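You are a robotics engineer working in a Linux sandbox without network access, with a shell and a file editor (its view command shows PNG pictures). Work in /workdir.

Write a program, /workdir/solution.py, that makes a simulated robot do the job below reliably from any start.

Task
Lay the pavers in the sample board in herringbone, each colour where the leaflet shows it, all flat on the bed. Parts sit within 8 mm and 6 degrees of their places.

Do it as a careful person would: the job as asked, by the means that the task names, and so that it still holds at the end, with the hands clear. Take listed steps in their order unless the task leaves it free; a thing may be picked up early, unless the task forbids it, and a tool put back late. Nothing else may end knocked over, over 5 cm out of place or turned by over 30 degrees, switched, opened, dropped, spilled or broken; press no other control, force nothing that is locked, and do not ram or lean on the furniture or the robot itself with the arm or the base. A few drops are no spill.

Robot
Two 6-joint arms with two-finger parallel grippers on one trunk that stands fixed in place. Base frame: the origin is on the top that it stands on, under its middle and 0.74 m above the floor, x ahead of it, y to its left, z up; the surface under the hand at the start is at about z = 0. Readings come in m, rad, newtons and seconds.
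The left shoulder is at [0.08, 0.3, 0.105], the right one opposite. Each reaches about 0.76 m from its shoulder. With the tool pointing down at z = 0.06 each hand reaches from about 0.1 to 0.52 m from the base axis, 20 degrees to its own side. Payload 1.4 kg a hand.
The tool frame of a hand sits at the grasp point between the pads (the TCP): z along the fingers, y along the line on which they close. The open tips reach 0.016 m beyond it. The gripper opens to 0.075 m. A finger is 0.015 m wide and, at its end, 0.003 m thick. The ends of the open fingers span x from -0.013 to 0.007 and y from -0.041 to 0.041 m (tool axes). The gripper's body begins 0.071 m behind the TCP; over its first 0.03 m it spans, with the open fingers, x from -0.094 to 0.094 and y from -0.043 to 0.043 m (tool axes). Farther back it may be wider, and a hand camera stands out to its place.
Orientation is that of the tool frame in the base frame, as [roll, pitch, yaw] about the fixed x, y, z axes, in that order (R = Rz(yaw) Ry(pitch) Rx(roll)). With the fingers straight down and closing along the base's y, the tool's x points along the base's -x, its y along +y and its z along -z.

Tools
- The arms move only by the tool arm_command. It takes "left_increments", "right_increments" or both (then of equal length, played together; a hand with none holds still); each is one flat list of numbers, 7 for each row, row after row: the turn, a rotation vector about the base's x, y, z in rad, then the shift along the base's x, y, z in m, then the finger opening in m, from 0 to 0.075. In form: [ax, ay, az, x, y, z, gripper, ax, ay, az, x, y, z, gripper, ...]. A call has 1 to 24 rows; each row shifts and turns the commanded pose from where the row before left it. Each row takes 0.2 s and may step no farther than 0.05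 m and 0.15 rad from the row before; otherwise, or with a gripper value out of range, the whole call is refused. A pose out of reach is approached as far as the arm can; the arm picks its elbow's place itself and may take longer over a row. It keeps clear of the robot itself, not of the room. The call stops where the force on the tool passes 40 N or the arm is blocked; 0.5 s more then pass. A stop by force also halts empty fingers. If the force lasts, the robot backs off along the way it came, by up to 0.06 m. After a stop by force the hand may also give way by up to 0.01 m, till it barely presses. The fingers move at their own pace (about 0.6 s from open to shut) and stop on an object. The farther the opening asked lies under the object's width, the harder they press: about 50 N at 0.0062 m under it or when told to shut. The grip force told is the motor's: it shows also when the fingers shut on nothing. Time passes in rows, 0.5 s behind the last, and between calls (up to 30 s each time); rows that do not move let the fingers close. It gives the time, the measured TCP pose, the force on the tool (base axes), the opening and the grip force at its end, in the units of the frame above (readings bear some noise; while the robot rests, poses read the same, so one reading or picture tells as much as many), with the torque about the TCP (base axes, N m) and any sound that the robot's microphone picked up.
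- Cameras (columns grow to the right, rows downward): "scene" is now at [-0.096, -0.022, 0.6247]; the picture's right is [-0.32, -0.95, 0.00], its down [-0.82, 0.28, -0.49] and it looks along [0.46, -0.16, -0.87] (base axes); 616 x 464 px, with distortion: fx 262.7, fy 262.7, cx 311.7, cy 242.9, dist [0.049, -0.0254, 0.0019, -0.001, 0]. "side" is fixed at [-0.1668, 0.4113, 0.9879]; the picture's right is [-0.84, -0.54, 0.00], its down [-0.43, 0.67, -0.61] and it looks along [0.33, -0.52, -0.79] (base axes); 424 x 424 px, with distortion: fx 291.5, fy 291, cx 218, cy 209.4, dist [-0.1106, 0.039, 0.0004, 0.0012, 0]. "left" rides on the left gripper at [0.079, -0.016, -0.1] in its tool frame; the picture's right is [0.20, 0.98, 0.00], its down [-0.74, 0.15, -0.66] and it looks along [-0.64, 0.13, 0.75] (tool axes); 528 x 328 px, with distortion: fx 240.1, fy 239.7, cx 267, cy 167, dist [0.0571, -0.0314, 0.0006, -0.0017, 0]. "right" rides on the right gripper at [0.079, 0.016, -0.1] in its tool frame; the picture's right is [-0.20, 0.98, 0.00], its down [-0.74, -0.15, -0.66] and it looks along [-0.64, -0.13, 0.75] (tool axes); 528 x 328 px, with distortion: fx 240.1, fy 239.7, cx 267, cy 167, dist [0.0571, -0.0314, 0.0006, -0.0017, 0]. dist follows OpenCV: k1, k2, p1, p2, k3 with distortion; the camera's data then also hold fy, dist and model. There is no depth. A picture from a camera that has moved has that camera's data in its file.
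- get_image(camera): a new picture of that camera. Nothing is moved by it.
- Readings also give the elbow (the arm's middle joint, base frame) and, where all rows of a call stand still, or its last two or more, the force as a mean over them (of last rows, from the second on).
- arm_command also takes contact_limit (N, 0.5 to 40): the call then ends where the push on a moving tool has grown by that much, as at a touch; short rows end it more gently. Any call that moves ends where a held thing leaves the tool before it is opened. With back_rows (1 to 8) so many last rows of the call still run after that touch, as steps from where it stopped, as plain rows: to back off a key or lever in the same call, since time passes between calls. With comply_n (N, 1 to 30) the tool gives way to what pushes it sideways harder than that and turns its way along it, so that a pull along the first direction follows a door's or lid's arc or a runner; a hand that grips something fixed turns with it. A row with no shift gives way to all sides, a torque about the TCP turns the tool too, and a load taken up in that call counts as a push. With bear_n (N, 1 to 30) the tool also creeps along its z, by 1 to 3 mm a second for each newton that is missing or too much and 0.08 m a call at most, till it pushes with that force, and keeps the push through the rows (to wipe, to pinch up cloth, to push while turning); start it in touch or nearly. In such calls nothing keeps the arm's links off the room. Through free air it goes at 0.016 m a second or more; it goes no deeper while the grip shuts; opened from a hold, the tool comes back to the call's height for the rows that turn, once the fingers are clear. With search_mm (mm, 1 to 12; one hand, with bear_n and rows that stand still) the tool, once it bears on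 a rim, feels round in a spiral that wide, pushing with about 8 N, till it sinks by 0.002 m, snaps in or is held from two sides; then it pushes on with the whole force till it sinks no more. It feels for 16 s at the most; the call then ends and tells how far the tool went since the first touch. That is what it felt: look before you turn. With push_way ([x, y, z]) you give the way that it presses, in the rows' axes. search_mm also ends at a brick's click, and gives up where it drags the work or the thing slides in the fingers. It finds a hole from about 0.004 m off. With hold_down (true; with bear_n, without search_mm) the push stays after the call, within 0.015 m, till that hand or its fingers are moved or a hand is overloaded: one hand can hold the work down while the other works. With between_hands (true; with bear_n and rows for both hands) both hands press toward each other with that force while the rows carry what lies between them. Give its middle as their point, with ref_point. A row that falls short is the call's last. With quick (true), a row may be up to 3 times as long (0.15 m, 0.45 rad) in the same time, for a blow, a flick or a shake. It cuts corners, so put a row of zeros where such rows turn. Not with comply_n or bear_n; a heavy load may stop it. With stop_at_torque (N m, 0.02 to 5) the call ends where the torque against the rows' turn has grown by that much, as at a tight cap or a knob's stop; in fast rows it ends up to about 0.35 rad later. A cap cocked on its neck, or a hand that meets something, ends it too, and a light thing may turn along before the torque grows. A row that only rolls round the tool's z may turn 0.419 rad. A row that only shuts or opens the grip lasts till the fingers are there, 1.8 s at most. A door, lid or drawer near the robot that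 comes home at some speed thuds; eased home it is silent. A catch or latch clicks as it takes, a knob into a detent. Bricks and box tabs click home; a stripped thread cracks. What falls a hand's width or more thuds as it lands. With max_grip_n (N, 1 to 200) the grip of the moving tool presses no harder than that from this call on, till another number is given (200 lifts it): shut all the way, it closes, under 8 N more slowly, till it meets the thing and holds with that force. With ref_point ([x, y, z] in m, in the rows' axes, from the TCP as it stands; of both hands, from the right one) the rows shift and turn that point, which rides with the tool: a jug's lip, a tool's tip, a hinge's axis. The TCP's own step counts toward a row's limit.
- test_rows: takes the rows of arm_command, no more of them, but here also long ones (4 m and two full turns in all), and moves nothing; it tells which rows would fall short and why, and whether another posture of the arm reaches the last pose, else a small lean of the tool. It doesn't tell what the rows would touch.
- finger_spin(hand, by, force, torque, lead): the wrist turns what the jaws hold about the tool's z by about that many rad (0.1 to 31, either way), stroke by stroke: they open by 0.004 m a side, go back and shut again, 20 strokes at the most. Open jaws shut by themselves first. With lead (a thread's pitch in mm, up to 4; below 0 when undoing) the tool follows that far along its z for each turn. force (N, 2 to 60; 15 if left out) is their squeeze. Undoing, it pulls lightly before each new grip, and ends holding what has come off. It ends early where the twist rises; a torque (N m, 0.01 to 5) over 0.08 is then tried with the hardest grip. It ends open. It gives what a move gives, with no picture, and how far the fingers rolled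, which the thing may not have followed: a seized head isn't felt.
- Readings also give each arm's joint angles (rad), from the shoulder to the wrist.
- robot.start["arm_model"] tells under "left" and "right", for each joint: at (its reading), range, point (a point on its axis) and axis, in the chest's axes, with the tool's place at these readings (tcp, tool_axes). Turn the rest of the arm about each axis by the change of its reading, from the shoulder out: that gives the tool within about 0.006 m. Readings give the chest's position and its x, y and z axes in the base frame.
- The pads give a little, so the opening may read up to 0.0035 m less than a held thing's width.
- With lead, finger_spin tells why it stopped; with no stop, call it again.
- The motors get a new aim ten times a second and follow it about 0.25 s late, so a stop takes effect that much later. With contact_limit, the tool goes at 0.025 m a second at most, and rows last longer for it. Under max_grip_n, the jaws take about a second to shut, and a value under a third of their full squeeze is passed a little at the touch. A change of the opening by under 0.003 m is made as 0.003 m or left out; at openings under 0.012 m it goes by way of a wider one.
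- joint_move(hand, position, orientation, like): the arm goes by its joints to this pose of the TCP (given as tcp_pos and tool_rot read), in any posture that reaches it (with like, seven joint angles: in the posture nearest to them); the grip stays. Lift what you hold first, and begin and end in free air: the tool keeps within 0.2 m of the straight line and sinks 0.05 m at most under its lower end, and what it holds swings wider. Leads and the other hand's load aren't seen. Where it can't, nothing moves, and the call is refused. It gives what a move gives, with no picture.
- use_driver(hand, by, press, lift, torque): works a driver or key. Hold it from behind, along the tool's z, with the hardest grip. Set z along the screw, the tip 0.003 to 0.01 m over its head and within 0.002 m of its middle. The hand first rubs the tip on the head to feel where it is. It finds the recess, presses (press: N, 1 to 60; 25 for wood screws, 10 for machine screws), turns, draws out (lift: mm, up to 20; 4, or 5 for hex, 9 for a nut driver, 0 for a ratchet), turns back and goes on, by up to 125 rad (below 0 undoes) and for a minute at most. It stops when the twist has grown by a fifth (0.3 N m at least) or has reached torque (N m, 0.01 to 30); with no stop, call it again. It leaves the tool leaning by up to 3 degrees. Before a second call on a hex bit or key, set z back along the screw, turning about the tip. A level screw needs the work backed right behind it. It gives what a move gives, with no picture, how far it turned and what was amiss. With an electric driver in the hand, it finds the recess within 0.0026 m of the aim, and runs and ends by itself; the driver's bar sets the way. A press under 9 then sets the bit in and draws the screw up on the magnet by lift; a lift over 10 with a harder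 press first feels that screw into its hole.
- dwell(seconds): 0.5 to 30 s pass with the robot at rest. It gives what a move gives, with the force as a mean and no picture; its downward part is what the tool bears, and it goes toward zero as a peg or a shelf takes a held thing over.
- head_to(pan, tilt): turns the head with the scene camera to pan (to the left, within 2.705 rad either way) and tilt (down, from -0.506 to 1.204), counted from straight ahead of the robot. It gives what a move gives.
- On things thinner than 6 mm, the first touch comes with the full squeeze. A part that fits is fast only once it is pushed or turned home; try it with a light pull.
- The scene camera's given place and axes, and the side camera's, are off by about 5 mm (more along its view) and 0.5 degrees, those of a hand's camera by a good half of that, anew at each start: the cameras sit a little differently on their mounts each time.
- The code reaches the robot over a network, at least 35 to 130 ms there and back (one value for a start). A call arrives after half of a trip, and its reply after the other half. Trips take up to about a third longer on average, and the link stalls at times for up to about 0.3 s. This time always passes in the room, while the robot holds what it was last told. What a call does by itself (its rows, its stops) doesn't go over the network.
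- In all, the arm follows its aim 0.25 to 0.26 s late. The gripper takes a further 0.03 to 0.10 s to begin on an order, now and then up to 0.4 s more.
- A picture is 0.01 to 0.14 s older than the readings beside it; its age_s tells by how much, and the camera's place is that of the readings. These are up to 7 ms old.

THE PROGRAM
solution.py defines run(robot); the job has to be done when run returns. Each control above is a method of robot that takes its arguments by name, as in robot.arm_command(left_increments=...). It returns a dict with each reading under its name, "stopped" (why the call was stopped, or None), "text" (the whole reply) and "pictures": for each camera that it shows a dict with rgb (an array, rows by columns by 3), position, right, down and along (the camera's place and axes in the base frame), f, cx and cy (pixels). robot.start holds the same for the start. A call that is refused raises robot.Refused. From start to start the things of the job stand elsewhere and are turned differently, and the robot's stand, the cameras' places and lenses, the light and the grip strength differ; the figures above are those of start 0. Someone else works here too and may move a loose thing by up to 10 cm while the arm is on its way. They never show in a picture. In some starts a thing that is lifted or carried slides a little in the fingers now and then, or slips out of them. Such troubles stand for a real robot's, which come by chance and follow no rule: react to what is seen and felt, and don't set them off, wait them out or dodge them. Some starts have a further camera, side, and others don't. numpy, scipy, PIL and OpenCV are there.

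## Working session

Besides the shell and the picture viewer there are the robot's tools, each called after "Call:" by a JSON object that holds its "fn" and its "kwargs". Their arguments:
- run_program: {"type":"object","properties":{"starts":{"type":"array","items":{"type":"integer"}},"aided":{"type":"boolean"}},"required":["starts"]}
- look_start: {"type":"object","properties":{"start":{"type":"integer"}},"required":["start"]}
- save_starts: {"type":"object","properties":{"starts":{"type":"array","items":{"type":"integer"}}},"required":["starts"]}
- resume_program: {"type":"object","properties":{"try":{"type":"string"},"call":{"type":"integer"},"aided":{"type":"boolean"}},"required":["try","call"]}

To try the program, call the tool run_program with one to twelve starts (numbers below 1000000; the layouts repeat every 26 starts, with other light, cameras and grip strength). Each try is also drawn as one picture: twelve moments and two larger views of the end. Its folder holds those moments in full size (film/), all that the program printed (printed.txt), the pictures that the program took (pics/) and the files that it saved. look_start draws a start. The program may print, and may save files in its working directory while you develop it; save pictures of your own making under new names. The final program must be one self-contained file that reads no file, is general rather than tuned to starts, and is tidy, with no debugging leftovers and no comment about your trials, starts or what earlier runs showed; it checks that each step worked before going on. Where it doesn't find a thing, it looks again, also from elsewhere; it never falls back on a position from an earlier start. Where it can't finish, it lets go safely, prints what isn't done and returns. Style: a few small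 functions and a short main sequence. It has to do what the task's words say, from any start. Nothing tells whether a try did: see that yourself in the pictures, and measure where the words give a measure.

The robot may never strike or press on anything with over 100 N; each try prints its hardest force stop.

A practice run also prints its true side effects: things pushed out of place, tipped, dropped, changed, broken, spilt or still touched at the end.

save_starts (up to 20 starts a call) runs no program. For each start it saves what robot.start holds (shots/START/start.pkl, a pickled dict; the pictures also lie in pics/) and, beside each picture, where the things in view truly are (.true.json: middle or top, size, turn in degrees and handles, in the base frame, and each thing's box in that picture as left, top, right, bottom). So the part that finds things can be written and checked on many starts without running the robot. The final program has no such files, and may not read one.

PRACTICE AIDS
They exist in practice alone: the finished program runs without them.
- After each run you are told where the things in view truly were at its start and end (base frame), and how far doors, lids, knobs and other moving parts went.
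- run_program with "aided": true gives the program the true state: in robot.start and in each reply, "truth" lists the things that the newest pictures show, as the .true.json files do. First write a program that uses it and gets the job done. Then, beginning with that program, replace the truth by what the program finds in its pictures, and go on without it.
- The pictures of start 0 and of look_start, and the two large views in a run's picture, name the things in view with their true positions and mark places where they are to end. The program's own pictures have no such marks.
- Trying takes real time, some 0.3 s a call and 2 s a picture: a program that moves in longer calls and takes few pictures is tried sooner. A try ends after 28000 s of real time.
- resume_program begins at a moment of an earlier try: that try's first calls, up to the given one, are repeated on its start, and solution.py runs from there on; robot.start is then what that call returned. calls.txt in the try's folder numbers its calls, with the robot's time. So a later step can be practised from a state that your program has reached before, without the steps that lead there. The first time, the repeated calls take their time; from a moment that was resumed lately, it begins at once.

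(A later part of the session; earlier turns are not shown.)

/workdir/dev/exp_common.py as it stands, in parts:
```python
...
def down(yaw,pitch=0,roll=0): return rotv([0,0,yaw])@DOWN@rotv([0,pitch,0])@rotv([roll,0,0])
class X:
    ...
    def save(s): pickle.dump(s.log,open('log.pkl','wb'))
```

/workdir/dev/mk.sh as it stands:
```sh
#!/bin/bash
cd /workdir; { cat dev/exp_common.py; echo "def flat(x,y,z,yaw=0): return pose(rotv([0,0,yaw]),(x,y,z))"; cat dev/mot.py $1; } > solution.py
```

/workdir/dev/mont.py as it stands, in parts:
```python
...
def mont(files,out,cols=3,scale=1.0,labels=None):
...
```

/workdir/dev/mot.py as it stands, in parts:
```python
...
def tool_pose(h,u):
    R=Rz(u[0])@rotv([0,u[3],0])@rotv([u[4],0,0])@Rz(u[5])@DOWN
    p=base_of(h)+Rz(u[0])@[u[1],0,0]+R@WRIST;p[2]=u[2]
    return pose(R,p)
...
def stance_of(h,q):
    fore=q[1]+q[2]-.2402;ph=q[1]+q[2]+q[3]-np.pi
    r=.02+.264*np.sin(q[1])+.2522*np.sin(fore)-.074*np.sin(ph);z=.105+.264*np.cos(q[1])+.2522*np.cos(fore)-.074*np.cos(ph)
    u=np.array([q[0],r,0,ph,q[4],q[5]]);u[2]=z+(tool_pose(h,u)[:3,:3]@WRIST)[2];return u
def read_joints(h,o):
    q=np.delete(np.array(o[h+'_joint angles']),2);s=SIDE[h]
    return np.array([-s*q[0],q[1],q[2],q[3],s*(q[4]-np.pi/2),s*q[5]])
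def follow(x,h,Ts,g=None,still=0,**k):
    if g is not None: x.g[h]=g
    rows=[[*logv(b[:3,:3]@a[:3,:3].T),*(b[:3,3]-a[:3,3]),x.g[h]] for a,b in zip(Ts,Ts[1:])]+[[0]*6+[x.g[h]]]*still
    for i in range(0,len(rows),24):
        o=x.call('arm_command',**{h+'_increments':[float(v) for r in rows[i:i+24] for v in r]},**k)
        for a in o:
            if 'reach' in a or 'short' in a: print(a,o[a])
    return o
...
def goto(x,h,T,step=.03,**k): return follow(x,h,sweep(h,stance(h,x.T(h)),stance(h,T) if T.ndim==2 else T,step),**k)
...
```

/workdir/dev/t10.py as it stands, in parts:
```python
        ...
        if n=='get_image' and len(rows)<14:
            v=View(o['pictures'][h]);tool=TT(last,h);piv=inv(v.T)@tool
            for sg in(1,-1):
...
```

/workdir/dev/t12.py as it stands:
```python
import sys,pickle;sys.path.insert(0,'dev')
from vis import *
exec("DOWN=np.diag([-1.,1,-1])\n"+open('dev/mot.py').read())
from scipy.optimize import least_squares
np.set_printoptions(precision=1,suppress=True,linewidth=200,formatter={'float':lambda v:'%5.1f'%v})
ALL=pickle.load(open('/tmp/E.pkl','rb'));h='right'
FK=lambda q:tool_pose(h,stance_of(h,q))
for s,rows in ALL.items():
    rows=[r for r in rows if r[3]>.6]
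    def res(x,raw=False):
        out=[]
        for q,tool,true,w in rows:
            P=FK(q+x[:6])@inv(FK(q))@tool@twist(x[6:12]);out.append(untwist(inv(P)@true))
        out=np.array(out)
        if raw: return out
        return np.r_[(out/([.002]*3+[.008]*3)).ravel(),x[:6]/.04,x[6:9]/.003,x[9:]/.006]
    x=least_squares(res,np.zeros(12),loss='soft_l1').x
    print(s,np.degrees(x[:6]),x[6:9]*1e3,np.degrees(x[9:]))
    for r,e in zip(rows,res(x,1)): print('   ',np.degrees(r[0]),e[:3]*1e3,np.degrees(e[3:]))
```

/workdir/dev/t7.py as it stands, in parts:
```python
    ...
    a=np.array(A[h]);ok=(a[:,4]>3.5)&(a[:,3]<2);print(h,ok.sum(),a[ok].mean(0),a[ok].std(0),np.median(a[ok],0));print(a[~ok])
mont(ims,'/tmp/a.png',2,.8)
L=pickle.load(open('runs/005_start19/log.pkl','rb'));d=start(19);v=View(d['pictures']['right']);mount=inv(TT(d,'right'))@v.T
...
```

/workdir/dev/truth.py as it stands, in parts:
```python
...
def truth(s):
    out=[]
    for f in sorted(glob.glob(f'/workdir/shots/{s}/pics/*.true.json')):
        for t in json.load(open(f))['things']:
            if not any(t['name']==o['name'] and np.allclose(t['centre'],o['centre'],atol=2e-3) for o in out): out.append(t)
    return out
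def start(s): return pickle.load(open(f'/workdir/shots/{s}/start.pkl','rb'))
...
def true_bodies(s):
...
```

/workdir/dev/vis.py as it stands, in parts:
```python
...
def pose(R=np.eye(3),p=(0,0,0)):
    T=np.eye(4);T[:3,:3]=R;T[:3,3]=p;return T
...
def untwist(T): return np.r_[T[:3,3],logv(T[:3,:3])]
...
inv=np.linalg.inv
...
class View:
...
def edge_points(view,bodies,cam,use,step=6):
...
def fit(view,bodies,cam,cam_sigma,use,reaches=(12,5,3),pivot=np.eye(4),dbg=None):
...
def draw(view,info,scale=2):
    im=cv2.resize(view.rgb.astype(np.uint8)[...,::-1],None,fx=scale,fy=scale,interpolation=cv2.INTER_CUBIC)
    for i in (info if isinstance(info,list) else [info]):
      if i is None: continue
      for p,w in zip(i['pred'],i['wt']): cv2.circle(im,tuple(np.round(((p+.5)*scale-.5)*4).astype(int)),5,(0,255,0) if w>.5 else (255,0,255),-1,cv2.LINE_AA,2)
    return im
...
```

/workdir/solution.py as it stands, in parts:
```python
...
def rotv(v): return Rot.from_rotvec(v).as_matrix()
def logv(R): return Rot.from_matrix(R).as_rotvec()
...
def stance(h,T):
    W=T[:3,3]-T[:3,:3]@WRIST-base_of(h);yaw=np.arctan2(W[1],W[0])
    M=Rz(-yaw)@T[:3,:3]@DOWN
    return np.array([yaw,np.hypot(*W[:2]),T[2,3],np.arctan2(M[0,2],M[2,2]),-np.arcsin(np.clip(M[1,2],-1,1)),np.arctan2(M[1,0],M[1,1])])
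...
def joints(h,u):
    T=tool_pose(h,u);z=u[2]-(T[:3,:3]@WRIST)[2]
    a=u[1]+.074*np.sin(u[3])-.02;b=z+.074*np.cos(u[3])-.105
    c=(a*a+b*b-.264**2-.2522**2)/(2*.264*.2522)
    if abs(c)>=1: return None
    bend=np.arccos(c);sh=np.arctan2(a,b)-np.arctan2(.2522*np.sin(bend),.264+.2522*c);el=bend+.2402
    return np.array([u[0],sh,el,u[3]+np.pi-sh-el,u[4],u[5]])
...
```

```bash
cd /workdir && sed -i 's/P=FK(q+x\[:6\])/P=pose(p=x[12:15])@FK(q+x[:6])/; s/x\[9:\]\/.006\]/x[9:12]\/.006,x[12:]\/.02]/; s/np.zeros(12)/np.zeros(15)/; s/np.degrees(x\[9:\]))/np.degrees(x[9:12]),x[12:]*1e3)/' dev/t12.py && python dev/t12.py; python - <<'EOF'
import pickle,sys;sys.path.insert(0,'/workdir/dev')
from truth import *
for s in(11,9,23):
    L=pickle.load(open(f'/workdir/runs/006_start{s}/log.pkl','rb'));d=L[0][2];print(d['truth'][0],truth(s)[0]);print(d['chest position'],d['chest axes'],d['arm_model']['right'][:2] if isinstance(d['arm_model']['right'],list) else str(d['arm_model']['right'])[:600])
EOF
```

```text
11 [ -1.0  -0.5  -0.8  -2.0   0.7  -1.6] [ -2.0  -0.5  -0.2] [  0.2  -0.2   0.0] [-12.6   1.0  -3.6]
    [ 36.6  15.5  96.8  63.4   3.3  54.6] [ -1.0  -1.2   0.5] [ -0.4   0.4  -0.2]
    [ 28.1   5.8 105.6  56.5  -4.7 -19.7] [  0.4  -0.3  -0.4] [ -0.1  -0.1  -0.0]
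    [ 16.8  18.7  91.7  66.0   3.0  42.5] [  1.2  -0.7  -1.2] [ -0.1  -0.1  -0.1]
    [ -9.0   2.2 110.3  62.8  -5.5 -54.1] [ -0.2  -0.3  -0.8] [ -0.4   0.2  -0.1]
    [ 16.3  13.1 100.4  67.5 -11.8  83.4] [ -0.4  -7.6   0.5] [ -2.4  -0.4  -0.3]
    [  1.3  18.7  96.4  68.0  10.1 -73.1] [  0.2  -0.1   0.4] [  0.2  -0.3   0.1]
    [  4.3   7.9 102.4  70.1  -3.1  53.6] [ -0.1   1.7  -0.9] [  0.4  -0.4   0.1]
    [ -7.2  19.1  88.3  61.1  -0.2  -3.4] [ -2.2  -0.2   1.9] [  0.2  -0.0   0.2]
    [ 16.6  21.7  88.6  74.1   7.3 -67.7] [ -0.1   0.7   0.3] [  0.1   0.2   0.1]
    [  1.9   5.9 104.9  69.7   6.7 -75.9] [ -0.4  -0.2  -0.3] [ -0.0   0.1   0.3]
    [ 26.6  19.1  92.6  61.5   2.8  36.1] [  2.7   1.5  -2.8] [  0.4   0.2   0.2]
    [ 43.1   2.9 105.2  71.5  -1.0  33.6] [ -0.4  -0.2  -0.1] [  0.1   0.1  -0.2]
    [ 13.8   5.3 109.3  73.3  -9.2  48.4] [ -0.2   2.3  12.5] [  3.9  -0.3   0.0]
9 [ -0.5  -0.0  -2.5  -2.7   1.5  -0.2] [  3.8   5.9   0.3] [  1.0  -0.2  -0.0] [-22.8  -3.5  -5.5]
    [ 15.8   6.3 109.9  62.7  10.7 -87.8] [ -3.0   1.8  -0.4] [  1.1   0.1   0.3]
    [  5.1   7.0 103.5  58.1  -2.6 -15.3] [  0.1  -0.6   0.6] [  0.0  -0.0   0.1]
    [ 31.1  16.4  93.4  71.4   7.6 -82.1] [  0.3   2.7  -0.7] [  0.6   0.5   0.0]
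    [ 18.9  -3.1 114.4  67.8   7.3 -92.8] [  2.2  -3.3   0.1] [ -1.6  -0.5  -0.1]
    [ 59.8   6.6 100.2  71.7  -0.7  17.1] [ -0.1   0.2   0.9] [ -0.2   0.2  -0.4]
    [ 17.1  -5.2 118.2  73.6  -4.7  28.0] [  0.2   0.1  -1.4] [  0.1  -0.2  -0.1]
    [ 32.9   1.3 112.3  75.4  -5.8  29.4] [  0.8   0.3   0.8] [  0.4  -0.5   0.1]
23 [ -0.6   0.0  -2.1  -0.9   1.6  -4.0] [  4.5   0.2  -1.1] [ -0.1   0.1   0.0] [-13.6  -5.0  -2.1]
    [ 37.8  21.5  89.8  64.5   3.3  53.1] [  0.3   0.7   0.7] [  0.3   0.5   0.3]
    [ 29.5   9.6 101.4  57.0  -5.1 -21.4] [  1.2  -0.9  -0.8] [  0.0  -0.0   0.0]
    [ 18.7  21.8  87.3  67.4   3.1  40.7] [  0.7  -0.1  -0.4] [ -0.0   0.1  -0.0]
    [ -5.5   3.6 109.0  63.1  -5.7 -57.9] [  0.2  -0.4  -0.9] [ -0.3  -0.0   0.3]
    [ 18.4  16.2  96.1  69.0 -11.9  80.8] [  0.9  -5.4   0.8] [ -2.2  -0.7  -0.5]
    [  3.7  21.1  94.0  67.8  10.6 -75.7] [  4.7   3.2   1.0] [  0.5   0.2  -0.2]
    [  6.8  10.5  99.1  71.2  -3.2  50.8] [ -0.9  -0.4  -1.9] [ -0.3   0.1  -0.0]
    [ -4.4  21.8  84.7  62.0  -0.9  -6.0] [  0.1  -0.7  -0.7] [ -0.2   0.1  -0.0]
    [ 18.6  24.5  83.4  75.6   7.3 -69.6] [ -1.2   0.1   0.3] [ -0.3  -0.1  -0.1]
    [  4.8   8.3 101.5  70.0   6.9 -79.0] [ -1.1  -0.4  -0.6] [ -0.3  -0.1   0.1]
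    [ 28.1  22.3  87.9  62.4   2.3  34.2] [  1.1   0.4   0.1] [  0.2   0.2  -0.0]
    [ 43.5   6.9 100.1  72.3  -1.0  33.0] [ -1.1   1.2   0.6] [  0.4   0.3   0.4]
    [  2.5   6.5 105.2  73.7  -6.3  41.6] [ -0.3   1.0   0.3] [  0.2  -0.6  -0.0]
    [ 16.7   8.5 104.5  74.2  -9.1  45.7] [ -0.8  -0.1   0.7] [  0.3  -0.2  -0.1]
{'name': 'sample board', 'centre': [0.386, -0.228, 0.013], 'size': [0.338, 0.267, 0.026], 'yaw': -88.0, 'tilt': 0, 'foot_top_z': [0.0, 0.026]} {'name': 'sample board', 'centre': [0.386, -0.228, 0.013], 'size': [0.338, 0.267, 0.026], 'yaw': -88.0, 'tilt': 0, 'foot_top_z': [0.0, 0.026]}
[-0.0, 0.0, 0.1049] [[1.0, 0.0, 0.0], [0.0, 1.0, 0.0], [0.0, 0.0, 1.0]] {'at': [-1.09083, 0.39043, 0.0, 1.38666, 1.36677, 1.5804, -1.07477], 'range': [[-2.58309, 3.01942], [-1.53589, 2.05949], [0.0, 0.0], [0.03491, 3.05433], [-1.53589, 1.53589], [0.03491, 3.10669], [-2.05949, 2.05949]], 'point': [[0.06, -0.3, -0.0409], [0.0693, -0.3177, 0.0], [0.0693, -0.3177, 0.0], [0.1157, -0.4069, 0.2442], [0.232, -0.6305, 0.2527], [0.2502, -0.6654, 0.1786], [0.2316, -0.6304, 0.1434]], 'axis': [[0.0, 0.0, 1.0], [0.887, 0.4617, 0.0], [0.0, 0.0, 0.0], [0.887, 0.4617, 0.0], [0.887, 0.4617, 0.0], [-0.4617, 0.887, 0.0023], [-0.0096, -0.0024, -1.0]], 'slides': [False, False, False, F
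{'name': 'sample board', 'centre': [0.33, -0.156, 0.013], 'size': [0.338, 0.267, 0.026], 'yaw': -88.0, 'tilt': 0, 'foot_top_z': [0.0, 0.026]} {'name': 'sample board', 'centre': [0.33, -0.156, 0.013], 'size': [0.338, 0.267, 0.026], 'yaw': -88.0, 'tilt': 0, 'foot_top_z': [0.0, 0.026]}
[0.0002, 0.0001, 0.1052] [[1.0, 0.0, 0.0], [0.0, 1.0, 0.0], [0.0, 0.0, 1.0]] {'at': [0.00838, 0.46181, 0.0, 1.2528, 1.4481, 1.56172, 0.01204], 'range': [[-2.58309, 3.01942], [-1.53589, 2.05949], [0.0, 0.0], [0.03491, 3.05433], [-1.53589, 1.53589], [0.03491, 3.10669], [-2.05949, 2.05949]], 'point': [[0.06, -0.3, -0.0409], [0.08, -0.2998, 0.0], [0.08, -0.2998, 0.0], [0.1976, -0.2988, 0.2364], [0.4487, -0.2967, 0.2607], [0.4866, -0.2965, 0.1859], [0.4464, -0.2965, 0.1514]], 'axis': [[0.0, 0.0, 1.0], [-0.0083, 1.0, 0.0], [0.0, 0.0, 0.0], [-0.0083, 1.0, 0.0], [-0.0083, 1.0, 0.0], [-0.9997, -0.0083, 0.021], [-0.0211, 0.009, -0.9997]], 'slides': [False, False, False, False, F
{'name': 'sample board', 'centre': [0.397, -0.214, 0.013], 'size': [0.338, 0.267, 0.026], 'yaw': -96.0, 'tilt': 0, 'foot_top_z': [0.0, 0.026]} {'name': 'sample board', 'centre': [0.397, -0.214, 0.013], 'size': [0.338, 0.267, 0.026], 'yaw': -96.0, 'tilt': 0, 'foot_top_z': [0.0, 0.026]}
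[-0.0, -0.0001, 0.105] [[1.0, 0.0, 0.0], [0.0, 1.0, 0.0], [0.0, 0.0, 1.0]] {'at': [-0.95452, 0.05009, 0.0, 1.78128, 1.32366, 1.58057, -0.94161], 'range': [[-2.58309, 3.01942], [-1.53589, 2.05949], [0.0, 0.0], [0.03491, 3.05433], [-1.53589, 1.53589], [0.03491, 3.10669], [-2.05949, 2.05949]], 'point': [[0.06, -0.3, -0.0409], [0.0716, -0.3163, 0.0], [0.0716, -0.3163, 0.0], [0.0792, -0.3271, 0.2637], [0.225, -0.5329, 0.2586], [0.2472, -0.5643, 0.1841], [0.2238, -0.5319, 0.1493]], 'axis': [[0.0, 0.0, 1.0], [0.816, 0.5781, 0.0], [0.0, 0.0, 0.0], [0.816, 0.5781, 0.0], [0.816, 0.5781, 0.0], [-0.578, 0.8159, 0.0133], [-0.0157, 0.0052, -0.9999]], 'slides': [False, False, False
```

```bash
cd /workdir && cat > dev/t13.py <<'EOF'
import sys,pickle;sys.path.insert(0,'dev')
from vis import *;from truth import *;from mont import mont
np.set_printoptions(precision=1,suppress=True,linewidth=200,formatter={'float':lambda v:'%5.1f'%v})
ims=[]
for s in(3,4,9,11,14,19,23):
    d=start(s);bs=true_bodies(s);v=View(d['pictures']['scene'])
    cam,info=fit(v,bs,v.T,np.array([.005]*3+[.01]*3),range(1,len(bs)),(6,4,3))
    ims.append(draw(v,edge:=dict(pred=edge_points(v,bs,cam,range(len(bs)),3)[3],wt=np.ones(9999)),2)[150:700,200:1050])
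    T0=bs[0].T;bs[0].sigma=np.array([.02,.02,1e-5,1e-5,1e-5,.05])
    c2,i2=fit(v,bs,cam,np.ones(6)*1e-6,[0],(10,6,3))
    print(s,untwist(inv(v.T)@cam)*1e3,info['wt'].mean(),untwist(inv(T0)@bs[0].T)*1e3,i2['wt'].mean())
mont(ims[2:4],'/tmp/a.png',2,.9)
EOF
python dev/t13.py
```

```text
3 [ -6.5  -2.4   1.8   6.1  -0.7   7.4] 0.6118148853455851 [ -0.0   0.9  -0.0   0.0  -0.0  -8.1] 0.8641809950963227
4 [ -1.2  -2.1  11.7   1.5   6.5  -1.5] 0.7132159482307717 [ -0.1   0.4  -0.0   0.0   0.0   4.9] 0.808465910366518
9 [ -1.1  -2.5  -0.5   3.9  -6.2  -4.0] 0.7718330519132459 [ -0.5   0.3  -0.0  -0.0   0.0   3.2] 0.8962356818382331
11 [  3.0  -0.0  -3.0  -6.9  -9.8  -2.1] 0.7531816804797559 [  0.5  -0.3  -0.0  -0.0   0.0   3.4] 0.8815917864694096
14 [ -2.6   1.1   1.2   7.6   7.0  -1.4] 0.7311217828073677 [  0.2  -0.2  -0.0  -0.0  -0.0   4.8] 0.8822916225968414
19 [ -0.7  -0.2  -1.4   1.9   0.6  -0.8] 0.684838738839779 [ -0.5  -0.0  -0.0  -0.0   0.0  -1.0] 0.8799306715060176
23 [  2.4  -4.1   2.1  -3.1  -2.5  -9.7] 0.7863866527108585 [ -0.7   0.1  -0.0  -0.0   0.0  -7.2] 0.9070519929615429
```

View /tmp/a.png

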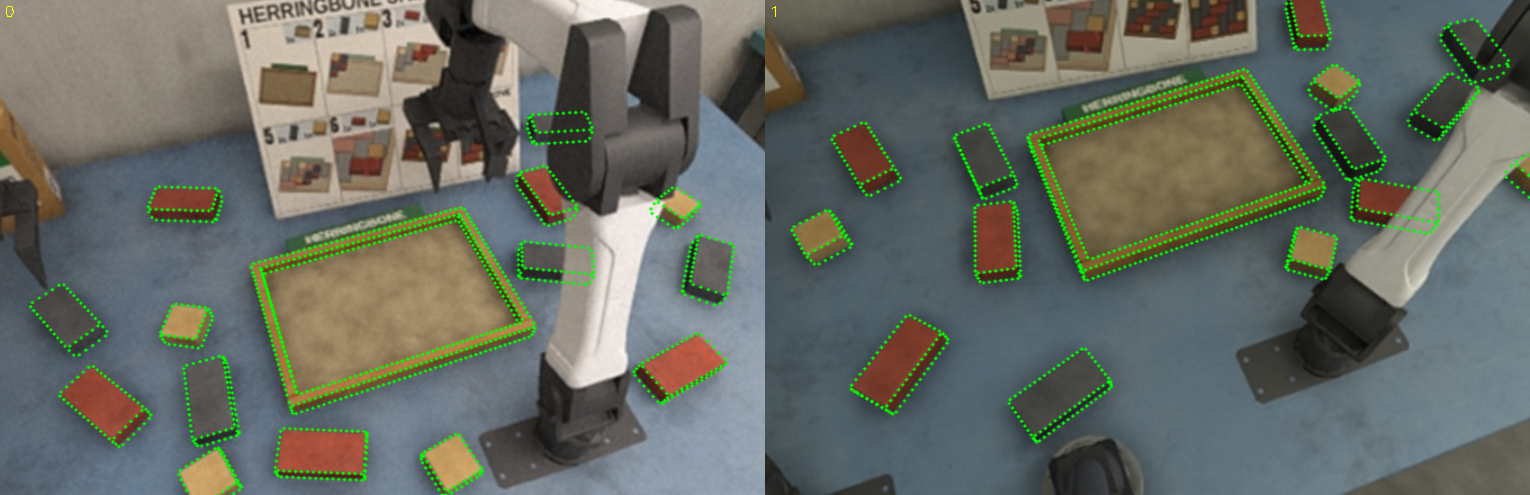

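```bash
cd /workdir && python - <<'EOF'
import pickle,sys
import numpy as np
for s in(11,9,23):
    L=pickle.load(open(f'/workdir/runs/006_start{s}/log.pkl','rb'));seen={}
    for i,(n,k,o) in enumerate(L):
        for t in o.get('truth',[]):
            key=(t['name'],tuple(t['centre']),t['yaw'])
            if key not in seen:
                seen[key]=i
                if i>0 and not any(np.hypot(t['centre'][0]-u['centre'][0],t['centre'][1]-u['centre'][1])<.002 for u in L[0][2]['truth']): print(s,i,n,key)
EOF
cat runs/006_start9/printed.txt | head -40
```

```text
11 2 arm_command ('clay paver', (0.291, -0.543, 0.013), 9.0)
11 10 arm_command ('leaflet', (0.661, -0.24, 0.133), -96.0)
11 63 arm_command ('clay paver', (0.287, -0.512, 0.027), 8.0)
11 64 arm_command ('clay paver', (0.286, -0.507, 0.025), 5.0)
9 2 arm_command ('box of joint sand', (0.668, 0.36, 0.085), -81.0)
23 10 arm_command ('leaflet', (0.671, -0.214, 0.133), -92.0)
23 57 arm_command ('clay paver', (0.115, -0.061, 0.013), -157.0)
settle [-1.1 -2.6  8.3 -0.5 -1.4 -1.3]
settle [-0.2  0.2 -0.1 -0.   0.4 -0.1]
settle [-0.   0.2  0.6  0.2 -0.2  0. ]
shift  [ 0.1 -0.   0.3 -0.2  0.2  0.1]
shift  [-0.7 -0.2 -0.2  0.1 -0.3 -0.1]
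shift  [1.1 0.3 0.7 0.1 0.2 0.3]
shift  [-0.2 -0.3  0.3  0.1 -0.  -0.2]
down   [-0.5  0.5  0.5  0.1 -0.2 -0.2]
settle [-1.2 -2.7  6.6 -1.  -0.5  0.2]
settle [-1.1 -0.6 -0.7  0.1 -0.   0. ]
settle [ 0.6 -1.   0.2 -0.1  0.1 -0.1]
shift  [-0.4 -0.4 -0.4  0.1 -0.  -0. ]
shift  [-0.1 -1.2  1.   0.1  0.   0. ]
shift  [ 0.2  2.1 -0.4  0.1 -0.1  0.2]
shift  [-1.  -1.2 -0.3 -0.3  0.1 -0.1]
down   [ 0.2  0.5 -0.2 -0.2 -0.2  0.1]
settle [ 7.4 -1.4  9.7 -0.4 -0.9 -1.7]
settle [-2.3  0.5 -3.9 -0.3  0.2  0.3]
settle [ 3.2  0.6  1.5  0.1 -0.  -0. ]
shift  [-1.5 -0.6 -1.1 -0.1 -0.1  0. ]
shift  [ 1.1  1.4 -0.5  0.1 -0.4 -0.2]
shift  [-2.5 -2.3  1.   0.1  0.2 -0. ]
shift  [ 2.2  0.9 -0.   0.1 -0.   0.1]
down   [ 1.7  1.4  0.4  0.1 -0.   0.2]
```

```bash
cd /workdir && python - <<'EOF'
import pickle
L=pickle.load(open('runs/006_start9/log.pkl','rb'))
for n,k,o in L[70:73]:
    print(n,{a:b for a,b in o.items() if a not in('pictures','truth','text') and not a.startswith('left')})
print(L[70][2]['text'][:1500])
EOF
cat > dev/exp4.py <<'EOF'
def FK(h,q): return tool_pose(h,stance_of(h,q))
def run(robot):
    x=X(robot);h='right'
    np.set_printoptions(precision=1,suppress=True,linewidth=160)
    R=[]
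    try:
        for T,steps in((pose(down(.3),[.38,-.25,.09]),[.003]*20+[-.003]*22+[.001]*8+[.005]*8+[.001]*8),):
            goto(x,h,T,still=1);goto(x,h,T,still=2)
            c=read_joints(h,x.last);d=np.array([1,1,1,-1,1,1.])
            c0=c.copy()
            for st in steps:
                n=c+d*st;follow(x,h,[FK(h,c),FK(h,n)],still=0);c=n
                q=read_joints(h,x.last);R.append((c-c0,q-c0))
            for i in range(3):
                follow(x,h,[FK(h,c)],still=1);R.append((c-c0,read_joints(h,x.last)-c0))
            for rate in(.001,.002,.004):
                n=10;follow(x,h,[FK(h,c+d*rate*i) for i in range(n+1)]);c=c+d*rate*n;R.append((c-c0,read_joints(h,x.last)-c0))
                for i in range(2):
                    follow(x,h,[FK(h,c)],still=1);R.append((c-c0,read_joints(h,x.last)-c0))
    finally:
        pickle.dump(R,open('R.pkl','wb'));x.save()
EOF
dev/mk.sh dev/exp4.py
```

```text
arm_command {'stopped': None, 'clock': 114.0, 'right_tcp_pos': [0.312, -0.1551, 0.0854], 'right_tool_rot': [-3.141, -0.021, 3.138], 'right_contact_force': [0.8, 0.5, 1.4], 'right_mean force': [0.09, -0.19, 0.84], 'right_torque': [-0.03, 0.0, -0.05], 'right_opening': 0.0, 'right_finger_force': 26.2, 'right_joint angles': [0.45, 0.246, 0.0, 1.709, 1.204, 1.562, 0.454], 'right_elbow': [0.1358, -0.263, 0.3609], "right joints allow a turn about the tool's z of": [1.571, -2.618], 'chest position': [0.0002, 0.0001, 0.1052], 'chest axes': [[1.0, 0.0, 0.0], [0.0, 1.0, 0.0], [0.0, 0.0, 1.0]], 'head pan, tilt': [-0.316, 0.981]}
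get_image {'stopped': None, 'taken': ''}
arm_command {'stopped': None, 'clock': 116.2, 'right_tcp_pos': [0.311, -0.1562, 0.0853], 'right_tool_rot': [3.123, -0.009, 3.114], 'right_contact_force': [0.1, -0.7, 0.7], 'right_mean force': [0.19, -0.21, 1.16], 'right_torque': [-0.05, 0.03, 0.0], 'right_opening': 0.0, 'right_finger_force': 26.8, 'right_joint angles': [0.44, 0.223, 0.0, 1.737, 1.182, 1.55, 0.468], 'right_elbow': [0.1309, -0.2669, 0.3628], "right joints allow a turn about the tool's z of": [1.571, -2.618], 'chest position': [0.0002, 0.0001, 0.1052], 'chest axes': [[1.0, 0.0, 0.0], [0.0, 1.0, 0.0], [0.0, 0.0, 1.0]], 'head pan, tilt': [-0.316, 0.981]}
clock: 114.0
left_tcp_pos: [0.3977, 0.2944, 0.1228]
left_tool_rot: [-3.131, -0.012, -3.137]
left_contact_force: [-0.5, 0.3, -0.3]
left_mean force: [-0.04, 0.07, 0.26]
left_torque: [0.0, -0.01, 0.02]
left_opening: 0.075
left_finger_force: 0.0
left_joint angles: [0.009, 0.442, 0.0, 1.295, 1.417, 1.56, 0.014]
left_elbow: [0.1931, 0.2991, 0.344]
right_tcp_pos: [0.312, -0.1551, 0.0854]
right_tool_rot: [-3.141, -0.021, 3.138]
right_contact_force: [0.8, 0.5, 1.4]
right_mean force: [0.09, -0.19, 0.84]
right_torque: [-0.03, 0.0, -0.05]
right_opening: 0.0
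right_finger_force: 26.2
right_joint angles: [0.45, 0.246, 0.0, 1.709, 1.204, 1.562, 0.454]
right_elbow: [0.1358, -0.263, 0.3609]
right joints allow a turn about the tool's z of: [1.571, -2.618]
chest position: [0.0002, 0.0001, 0.1052]
chest axes: [[1.0, 0.0, 0.0], [0.0, 1.0, 0.0], [0.0, 0.0, 1.0]]
head pan, tilt: [-0.316, 0.981]
```

Call:
{"fn": "run_program", "kwargs": {"starts": [19], "aided": true}}

```text
start 19: the program ran to its end; ended at 67 s after 80 calls; force stops 0; side effects: paver red is still touched; picture: runs/007_start19/film.png
truly, at the start (base frame, m): sample board middle [0.386, -0.017, 0.013], turned -89.0 degrees; clay paver middle [0.148, 0.17, 0.013], turned -174.0 degrees; clay paver middle [0.042, -0.12, 0.013], turned 121.0 degrees; clay paver middle [0.292, 0.531, 0.013], turned 179.0 degrees; clay paver middle [0.436, -0.242, 0.013], turned 11.0 degrees; clay paver middle [0.191, 0.38, 0.013], turned -1.0 degrees; clay paver middle [0.272, -0.31, 0.013], turned 29.0 degrees; clay paver middle [0.569, 0.496, 0.013], turned -15.0 degrees; clay paver middle [0.168, -0.431, 0.013], turned 71.0 degrees; clay paver middle [0.594, 0.277, 0.013], turned 14.0 degrees; clay paver middle [0.42, -0.348, 0.013], turned -16.0 degrees; half paver middle [0.181, -0.02, 0.013], turned -81.0 degrees; half paver middle [0.109, 0.03, 0.013], turned 1.0 degrees; half paver middle [0.309, 0.249, 0.013], turned 51.0 degrees; half paver middle [0.488, -0.48, 0.013], turned -152.0 degrees; leaflet middle [0.655, -0.09, 0.133], turned -91.0 degrees
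truly, at the end (base frame, m): sample board middle [0.386, -0.017, 0.013], turned -89.0 degrees; clay paver middle [0.148, 0.17, 0.013], turned -174.0 degrees; clay paver middle [0.042, -0.12, 0.013], turned 121.0 degrees; clay paver middle [0.292, 0.531, 0.013], turned 179.0 degrees; clay paver middle [0.436, -0.242, 0.013], turned 11.0 degrees; clay paver middle [0.191, 0.38, 0.013], turned -1.0 degrees; clay paver middle [0.272, -0.31, 0.013], turned 29.0 degrees; clay paver middle [0.569, 0.496, 0.013], turned -15.0 degrees; clay paver middle [0.168, -0.431, 0.013], turned 71.0 degrees; clay paver middle [0.594, 0.277, 0.013], turned 14.0 degrees; clay paver middle [0.42, -0.348, 0.013], turned -16.0 degrees; half paver middle [0.181, -0.02, 0.013], turned -81.0 degrees; half paver middle [0.109, 0.03, 0.013], turned 1.0 degrees; half paver middle [0.309, 0.249, 0.013], turned 51.0 degrees; half paver middle [0.488, -0.48, 0.013], turned -152.0 degrees; leaflet middle [0.655, -0.09, 0.133], turned -91.0 degrees
```

```bash
cd /workdir && python - <<'EOF'
import pickle,numpy as np
np.set_printoptions(precision=1,suppress=True,linewidth=200,formatter={'float':lambda v:'%6.1f'%v})
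R=pickle.load(open('runs/007_start19/R.pkl','rb'));d=np.array([1,1,1,-1,1,1.])
for c,q in R: print('%6.1f'%(c[0]*1e3),q*d*1e3,(c-q)*d*1e3)
EOF
```

```text
   3.0 [   0.0    0.0    4.0    4.0    0.0    2.0] [   3.0    3.0   -1.0   -1.0    3.0    1.0]
   6.0 [   2.0    0.0   14.0   13.0    1.0    7.0] [   4.0    6.0   -8.0   -7.0    5.0   -1.0]
   9.0 [   4.0    0.0   14.0   13.0    1.0   13.0] [   5.0    9.0   -5.0   -4.0    8.0   -4.0]
  12.0 [   7.0    0.0   14.0   14.0    1.0   13.0] [   5.0   12.0   -2.0   -2.0   11.0   -1.0]
  15.0 [  11.0    0.0   21.0   20.0    3.0   18.0] [   4.0   15.0   -6.0   -5.0   12.0   -3.0]
  18.0 [  11.0    2.0   25.0   23.0    3.0   20.0] [   7.0   16.0   -7.0   -5.0   15.0   -2.0]
  21.0 [  18.0    2.0   25.0   23.0    3.0   21.0] [   3.0   19.0   -4.0   -2.0   18.0    0.0]
  24.0 [  19.0    2.0   30.0   30.0    3.0   21.0] [   5.0   22.0   -6.0   -6.0   21.0    3.0]
  27.0 [  21.0    2.0   32.0   32.0   12.0   28.0] [   6.0   25.0   -5.0   -5.0   15.0   -1.0]
  30.0 [  25.0    2.0   35.0   35.0   14.0   32.0] [   5.0   28.0   -5.0   -5.0   16.0   -2.0]
  33.0 [  28.0    2.0   39.0   39.0   15.0   35.0] [   5.0   31.0   -6.0   -6.0   18.0   -2.0]
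  36.0 [  33.0    2.0   39.0   40.0   15.0   35.0] [   3.0   34.0   -3.0   -4.0   21.0    1.0]
  39.0 [  33.0    2.0   44.0   44.0   19.0   37.0] [   6.0   37.0   -5.0   -5.0   20.0    2.0]
  42.0 [  39.0    2.0   51.0   49.0   21.0   42.0] [   3.0   40.0   -9.0   -7.0   21.0    0.0]
  45.0 [  39.0    8.0   51.0   51.0   31.0   51.0] [   6.0   37.0   -6.0   -6.0   14.0   -6.0]
  48.0 [  40.0    8.0   53.0   53.0   33.0   51.0] [   8.0   40.0   -5.0   -5.0   15.0   -3.0]
  51.0 [  46.0   12.0   56.0   56.0   36.0   55.0] [   5.0   39.0   -5.0   -5.0   15.0   -4.0]
  54.0 [  49.0   12.0   63.0   60.0   36.0   53.0] [   5.0   42.0   -9.0   -6.0   18.0    1.0]
  57.0 [  54.0   17.0   63.0   63.0   40.0   56.0] [   3.0   40.0   -6.0   -6.0   17.0    1.0]
  60.0 [  56.0   21.0   67.0   67.0   40.0   58.0] [   4.0   39.0   -7.0   -7.0   20.0    2.0]
  57.0 [  56.0   21.0   67.0   68.0   42.0   60.0] [   1.0   36.0  -10.0  -11.0   15.0   -3.0]
  54.0 [  56.0   21.0   67.0   67.0   42.0   60.0] [  -2.0   33.0  -13.0  -13.0   12.0   -6.0]
  51.0 [  54.0   21.0   67.0   67.0   42.0   60.0] [  -3.0   30.0  -16.0  -16.0    9.0   -9.0]
  48.0 [  53.0   21.0   67.0   67.0   40.0   60.0] [  -5.0   27.0  -19.0  -19.0    8.0  -12.0]
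  45.0 [  51.0   21.0   67.0   65.0   40.0   58.0] [  -6.0   24.0  -22.0  -20.0    5.0  -13.0]
  42.0 [  49.0   19.0   67.0   65.0   40.0   58.0] [  -7.0   23.0  -25.0  -23.0    2.0  -16.0]
  39.0 [  49.0   19.0   67.0   61.0   38.0   58.0] [ -10.0   20.0  -28.0  -22.0    1.0  -19.0]
  36.0 [  47.0   19.0   63.0   56.0   38.0   58.0] [ -11.0   17.0  -27.0  -20.0   -2.0  -22.0]
  33.0 [  40.0   19.0   63.0   56.0   36.0   56.0] [  -7.0   14.0  -30.0  -23.0   -3.0  -23.0]
  30.0 [  39.0   19.0   63.0   54.0   36.0   55.0] [  -9.0   11.0  -33.0  -24.0   -6.0  -25.0]
  27.0 [  35.0   19.0   60.0   51.0   33.0   51.0] [  -8.0    8.0  -33.0  -24.0   -6.0  -24.0]
  24.0 [  30.0   19.0   54.0   46.0   31.0   49.0] [  -6.0    5.0  -30.0  -22.0   -7.0  -25.0]
  21.0 [  28.0   19.0   49.0   42.0   26.0   49.0] [  -7.0    2.0  -28.0  -21.0   -5.0  -28.0]
  18.0 [  26.0   17.0   46.0   37.0   22.0   44.0] [  -8.0    1.0  -28.0  -19.0   -4.0  -26.0]
  15.0 [  25.0   17.0   46.0   37.0   17.0   39.0] [ -10.0   -2.0  -31.0  -22.0   -2.0  -24.0]
  12.0 [  21.0   15.0   40.0   34.0   14.0   35.0] [  -9.0   -3.0  -28.0  -22.0   -2.0  -23.0]
   9.0 [  19.0   14.0   39.0   30.0   12.0   34.0] [ -10.0   -5.0  -30.0  -21.0   -3.0  -25.0]
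   6.0 [  14.0    7.0   33.0   27.0    8.0   28.0] [  -8.0   -1.0  -27.0  -21.0   -2.0  -22.0]
   3.0 [  11.0    7.0   28.0   21.0    7.0   28.0] [  -8.0   -4.0  -25.0  -18.0   -4.0  -25.0]
   0.0 [   9.0    0.0   28.0   21.0    1.0   23.0] [  -9.0    0.0  -28.0  -21.0   -1.0  -23.0]
  -3.0 [   6.0   -2.0   28.0   20.0    1.0   21.0] [  -9.0   -1.0  -31.0  -23.0   -4.0  -24.0]
  -6.0 [   2.0   -5.0   26.0   16.0   -4.0   18.0] [  -8.0   -1.0  -32.0  -22.0   -2.0  -24.0]
  -5.0 [   2.0   -5.0   26.0   16.0   -4.0   14.0] [  -7.0    0.0  -31.0  -21.0   -1.0  -19.0]
  -4.0 [   0.0   -5.0   25.0   14.0   -2.0   14.0] [  -4.0    1.0  -29.0  -18.0   -2.0  -18.0]
  -3.0 [   0.0   -5.0   25.0   14.0   -2.0   14.0] [  -3.0    2.0  -28.0  -17.0   -1.0  -17.0]
  -2.0 [   2.0   -5.0   25.0   14.0   -2.0   14.0] [  -4.0    3.0  -27.0  -16.0    0.0  -16.0]
  -1.0 [   2.0   -5.0   25.0   16.0   -2.0   16.0] [  -3.0    4.0  -26.0  -17.0    1.0  -17.0]
   0.0 [   2.0   -7.0   25.0   16.0   -2.0   16.0] [  -2.0    7.0  -25.0  -16.0    2.0  -16.0]
   1.0 [   2.0   -7.0   25.0   16.0   -2.0   16.0] [  -1.0    8.0  -24.0  -15.0    3.0  -15.0]
   2.0 [   4.0   -5.0   25.0   14.0   -2.0   16.0] [  -2.0    7.0  -23.0  -12.0    4.0  -14.0]
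   7.0 [   7.0   -5.0   25.0   16.0   -2.0   16.0] [   0.0   12.0  -18.0   -9.0    9.0   -9.0]
  12.0 [   7.0   -5.0   25.0   16.0    0.0   16.0] [   5.0   17.0  -13.0   -4.0   12.0   -4.0]
  17.0 [  12.0   -5.0   25.0   18.0    0.0   20.0] [   5.0   22.0   -8.0   -1.0   17.0   -3.0]
  22.0 [  16.0   -5.0   30.0   28.0    7.0   23.0] [   6.0   27.0   -8.0   -6.0   15.0   -1.0]
  27.0 [  23.0   -5.0   37.0   35.0    8.0   27.0] [   4.0   32.0  -10.0   -8.0   19.0    0.0]
  32.0 [  28.0   -5.0   37.0   37.0   12.0   30.0] [   4.0   37.0   -5.0   -5.0   20.0    2.0]
  37.0 [  28.0   -2.0   40.0   39.0   22.0   37.0] [   9.0   39.0   -3.0   -2.0   15.0    0.0]
  42.0 [  35.0    3.0   53.0   47.0   26.0   44.0] [   7.0   39.0  -11.0   -5.0   16.0   -2.0]
  43.0 [  35.0    5.0   53.0   47.0   26.0   44.0] [   8.0   38.0  -10.0   -4.0   17.0   -1.0]
  44.0 [  37.0    5.0   54.0   51.0   26.0   44.0] [   7.0   39.0  -10.0   -7.0   18.0    0.0]
  45.0 [  39.0    5.0   54.0   51.0   28.0   49.0] [   6.0   40.0   -9.0   -6.0   17.0   -4.0]
  46.0 [  39.0    5.0   56.0   54.0   28.0   51.0] [   7.0   41.0  -10.0   -8.0   18.0   -5.0]
  47.0 [  40.0    5.0   61.0   56.0   28.0   51.0] [   7.0   42.0  -14.0   -9.0   19.0   -4.0]
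  48.0 [  40.0    5.0   61.0   58.0   29.0   51.0] [   8.0   43.0  -13.0  -10.0   19.0   -3.0]
  49.0 [  42.0   12.0   63.0   60.0   31.0   51.0] [   7.0   37.0  -14.0  -11.0   18.0   -2.0]
  50.0 [  42.0   12.0   63.0   60.0   33.0   51.0] [   8.0   38.0  -13.0  -10.0   17.0   -1.0]
  50.0 [  42.0   12.0   63.0   60.0   33.0   51.0] [   8.0   38.0  -13.0  -10.0   17.0   -1.0]
  50.0 [  42.0   12.0   63.0   60.0   33.0   51.0] [   8.0   38.0  -13.0  -10.0   17.0   -1.0]
  50.0 [  42.0   12.0   63.0   60.0   33.0   51.0] [   8.0   38.0  -13.0  -10.0   17.0   -1.0]
  60.0 [  54.0   21.0   67.0   65.0   40.0   60.0] [   6.0   39.0   -7.0   -5.0   20.0    0.0]
  60.0 [  54.0   21.0   67.0   67.0   40.0   60.0] [   6.0   39.0   -7.0   -7.0   20.0    0.0]
  60.0 [  54.0   21.0   67.0   67.0   40.0   60.0] [   6.0   39.0   -7.0   -7.0   20.0    0.0]
  80.0 [  68.0   38.0   93.0   88.0   68.0   81.0] [  12.0   42.0  -13.0   -8.0   12.0   -1.0]
  80.0 [  70.0   38.0   93.0   89.0   68.0   81.0] [  10.0   42.0  -13.0   -9.0   12.0   -1.0]
  80.0 [  70.0   38.0   93.0   89.0   68.0   81.0] [  10.0   42.0  -13.0   -9.0   12.0   -1.0]
 120.0 [ 103.0   63.0  119.0  114.0   80.0  119.0] [  17.0   57.0    1.0    6.0   40.0    1.0]
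 120.0 [ 103.0   63.0  119.0  114.0   80.0  119.0] [  17.0   57.0    1.0    6.0   40.0    1.0]
 120.0 [ 103.0   63.0  119.0  114.0   80.0  121.0] [  17.0   57.0    1.0    6.0   40.0   -1.0]
```

```bash
cd /workdir && python - <<'EOF'
import pickle,numpy as np
exec(open('solution.py').read())
np.set_printoptions(precision=1,suppress=True,linewidth=200,formatter={'float':lambda v:'%6.1f'%v})
L=pickle.load(open('runs/007_start19/log.pkl','rb'));h='right'
def TT(o): return pose(Rot.from_euler('xyz',o[h+'_tool_rot']).as_matrix(),o[h+'_tcp_pos'])
C=None;d=np.array([1,1,1,-1,1,1.])
for i,(n,k,o) in enumerate(L[2:64]):
    M=TT(o)
    if C is None: C=M.copy();q0=joints(h,stance(h,M));continue
    for r in np.reshape(k[h+'_increments'],(-1,7)): C=pose(rotv(r[:3])@C[:3,:3],C[:3,3]+r[3:6])
    if i<22 or i>48: print(i,'%.1f'%o['clock'],(C[:3,3]-M[:3,3])*1e3,logv(C[:3,:3]@M[:3,:3].T)*1e3,(joints(h,stance(h,M))-q0)*d*1e3,o[h+'_contact_force'])
EOF
```

```text
1 3.3 [  -0.4    1.3   -1.1] [   1.8    5.4    2.0] [   0.3   -1.4    4.0    4.6    0.3    3.7] [2.7, 0.2, 0.5]
2 4.1 [  -0.1    2.1   -0.1] [   4.8    7.0    1.0] [   2.9   -0.8   14.2   13.5    0.0    8.1] [3.9, -0.4, -0.4]
3 4.9 [  -0.2    3.2   -1.7] [   7.4    9.6    0.0] [   4.4   -0.6   14.6   13.0   -0.1   13.6] [1.2, -0.2, 0.5]
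4 5.6 [  -0.5    3.2   -3.0] [   8.5   13.7    1.0] [   8.0   -0.9   16.0   15.0    1.1   15.0] [2.1, 0.2, 0.6]
5 6.4 [  -0.5    3.9   -3.3] [  10.2   16.0    2.0] [  10.0   -0.6   21.3   19.5    1.9   18.0] [1.4, 0.0, 0.6]
6 7.2 [  -0.9    4.5   -4.1] [  10.1   19.8    2.0] [  11.4   -0.2   24.1   23.4    4.3   22.6] [0.4, -1.0, 0.0]
7 7.9 [  -0.9    3.9   -5.7] [  12.6   23.4    1.9] [  17.5   -0.4   24.9   23.9    4.1   22.5] [0.8, 0.4, -0.1]
8 8.7 [  -1.3    4.4   -6.0] [  14.9   26.9    5.9] [  19.9    0.7   28.9   29.1    4.1   22.1] [1.4, -0.4, 0.2]
9 9.4 [  -1.5    4.0   -7.0] [   8.0   31.4    2.9] [  21.6   -1.3   33.5   34.3   12.8   29.4] [0.8, 0.2, 1.1]
10 10.2 [  -1.5    4.6   -7.6] [  10.9   33.1    1.9] [  24.7   -0.5   37.0   36.6   12.5   33.3] [0.5, -0.2, 0.0]
11 10.9 [  -1.6    4.1   -8.6] [  11.3   35.9    0.8] [  29.3    0.2   38.9   38.8   14.5   35.7] [-0.6, -0.1, -0.5]
12 11.7 [  -2.2    3.6  -10.2] [  12.7   41.4    1.8] [  34.4    0.4   38.6   40.8   14.8   35.6] [-0.1, -0.2, 1.0]
13 12.7 [  -2.1    4.8  -10.5] [  12.0   41.6    5.7] [  33.6    1.3   43.0   43.4   18.5   38.4] [-0.3, -1.2, 0.6]
14 13.4 [  -1.5    4.1  -10.1] [  13.0   42.5    1.7] [  40.0    1.8   51.0   49.5   20.1   42.0] [0.7, -1.1, 0.6]
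15 14.2 [  -1.7    4.3   -9.9] [   6.0   39.2   -3.3] [  39.5    7.0   52.1   50.7   30.4   53.6] [-0.6, 0.4, 0.7]
16 14.9 [  -2.2    4.9  -11.1] [   5.6   43.8    2.6] [  40.3    6.2   54.4   53.9   32.8   52.8] [-0.4, 0.3, 0.7]
17 15.7 [  -1.9    3.8  -10.5] [   6.6   42.4    1.6] [  46.7   10.6   58.4   57.7   35.0   53.4] [0.2, -0.9, 1.3]
18 16.4 [  -1.7    4.5  -10.7] [   7.7   43.3    4.5] [  48.4   11.1   63.7   61.1   36.6   54.7] [1.1, 0.8, 2.6]
19 17.2 [  -2.0    3.3  -10.6] [   7.4   42.5    1.4] [  54.4   16.9   63.4   62.9   40.0   57.7] [-0.1, 0.5, 0.6]
20 17.9 [  -2.2    3.9  -10.8] [  10.4   44.2    4.3] [  57.1   18.8   67.1   66.5   39.6   58.1] [-0.2, -0.8, 1.2]
21 18.7 [  -1.9    2.3   -8.9] [   5.4   41.7   -4.5] [  57.0   18.8   67.6   68.5   41.9   61.2] [-1.2, -0.6, 1.2]
49 39.9 [   2.3    1.1    3.0] [   4.3    0.2  -18.0] [   3.1   -7.6   25.2   16.1   -3.2   16.9] [0.4, -0.8, -0.8]
50 40.6 [   2.4    1.4    2.5] [   3.8    2.0  -16.0] [   3.2   -9.1   27.0   17.3   -2.0   16.8] [0.1, 0.0, -1.0]
51 41.4 [   1.6    2.5   -0.5] [   6.8    7.6   -9.0] [   5.9   -7.2   23.6   15.6   -1.0   17.1] [0.1, -0.6, 0.8]
52 42.1 [   0.9    4.1   -3.0] [   9.5   14.1   -1.0] [   6.9   -7.2   24.6   17.5    0.1   18.1] [0.7, -0.6, 1.0]
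53 42.9 [   0.3    4.3   -5.5] [  13.3   20.0    1.0] [  13.2   -5.8   24.0   18.2    0.1   19.8] [0.7, 0.0, -0.1]
54 43.6 [  -0.7    4.1   -6.7] [  10.6   28.9    3.0] [  17.4   -6.2   30.0   28.0    6.0   23.6] [0.8, -0.3, 0.6]
55 44.4 [  -0.7    4.4   -7.8] [  12.1   35.0    4.9] [  22.8   -7.6   38.6   35.9    8.2   26.1] [0.5, -0.2, 0.3]
56 45.2 [  -1.5    4.5  -10.2] [  12.6   40.8    5.9] [  27.8   -6.2   38.1   37.3   11.3   30.2] [-0.6, -1.1, 0.4]
57 45.9 [  -1.7    4.9  -11.1] [   6.7   40.9    6.8] [  28.9   -2.9   41.6   40.2   21.9   38.1] [-0.1, -0.2, 0.2]
58 46.7 [  -1.0    4.7  -10.0] [   8.2   38.4    2.7] [  36.1    2.3   51.1   47.1   25.7   45.0] [-0.8, -0.4, 1.4]
59 47.4 [  -1.1    4.9  -10.0] [   9.3   38.7    3.7] [  36.8    3.3   51.9   47.9   25.5   45.2] [-0.4, 0.2, 0.1]
60 48.2 [  -1.4    5.0  -10.0] [   9.7   40.8    5.6] [  37.4    3.6   53.7   51.0   25.7   44.6] [0.0, -0.2, 1.0]
61 48.9 [  -1.4    5.1  -10.4] [   8.1   42.2    0.7] [  38.2    2.6   55.8   52.6   27.8   50.8] [-0.4, -0.4, 1.3]
```

```bash
cd /workdir && ls runs/005_start19/pics | grep png | tr '\n' ' '; python - <<'EOF'
import cv2,glob,sys
sys.path.insert(0,'dev');from mont import mont
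f=sorted(glob.glob('runs/005_start19/pics/*_right.png'))
mont(f[1:13],'/tmp/a.png',4,.7)
EOF
```

```text
000_left.png 000_right.png 000_scene.png 000_side.png 002_right.png 004_right.png 006_right.png 008_right.png 011_right.png 015_right.png 020_right.png 022_right.png 024_right.png 027_right.png 028_scene.png 033_right.png 036_right.png 038_right.png 041_right.png 046_right.png 050_right.png 053_right.png 055_right.png 057_right.png 058_scene.png 063_right.png 065_right.png 068_right.png 071_right.png 076_right.png 080_right.png 083_right.png 085_right.png 087_right.png 088_scene.png 093_right.png 096_right.png 098_right.png 101_right.png 
```

View /tmp/a.png

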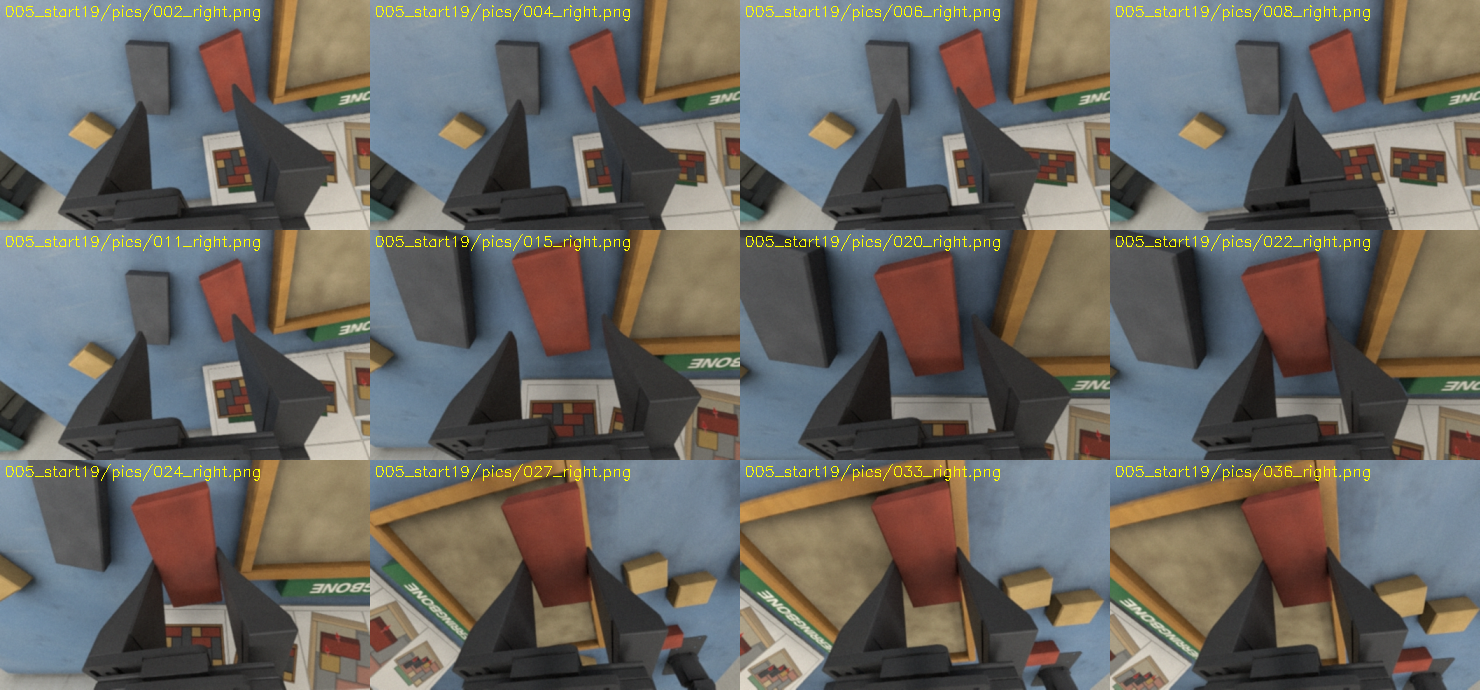

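```bash
cd /workdir && python - <<'EOF'
import cv2,glob,sys
sys.path.insert(0,'dev');from mont import mont
a=cv2.imread('runs/005_start19/pics/022_right.png')[0:230,0:330];b=cv2.imread('runs/006_start9/pics/074_right.png')[0:230,150:480]
mont([a,b],'/tmp/a.png',2,2.4)
EOF
```

```text
(no output)
```

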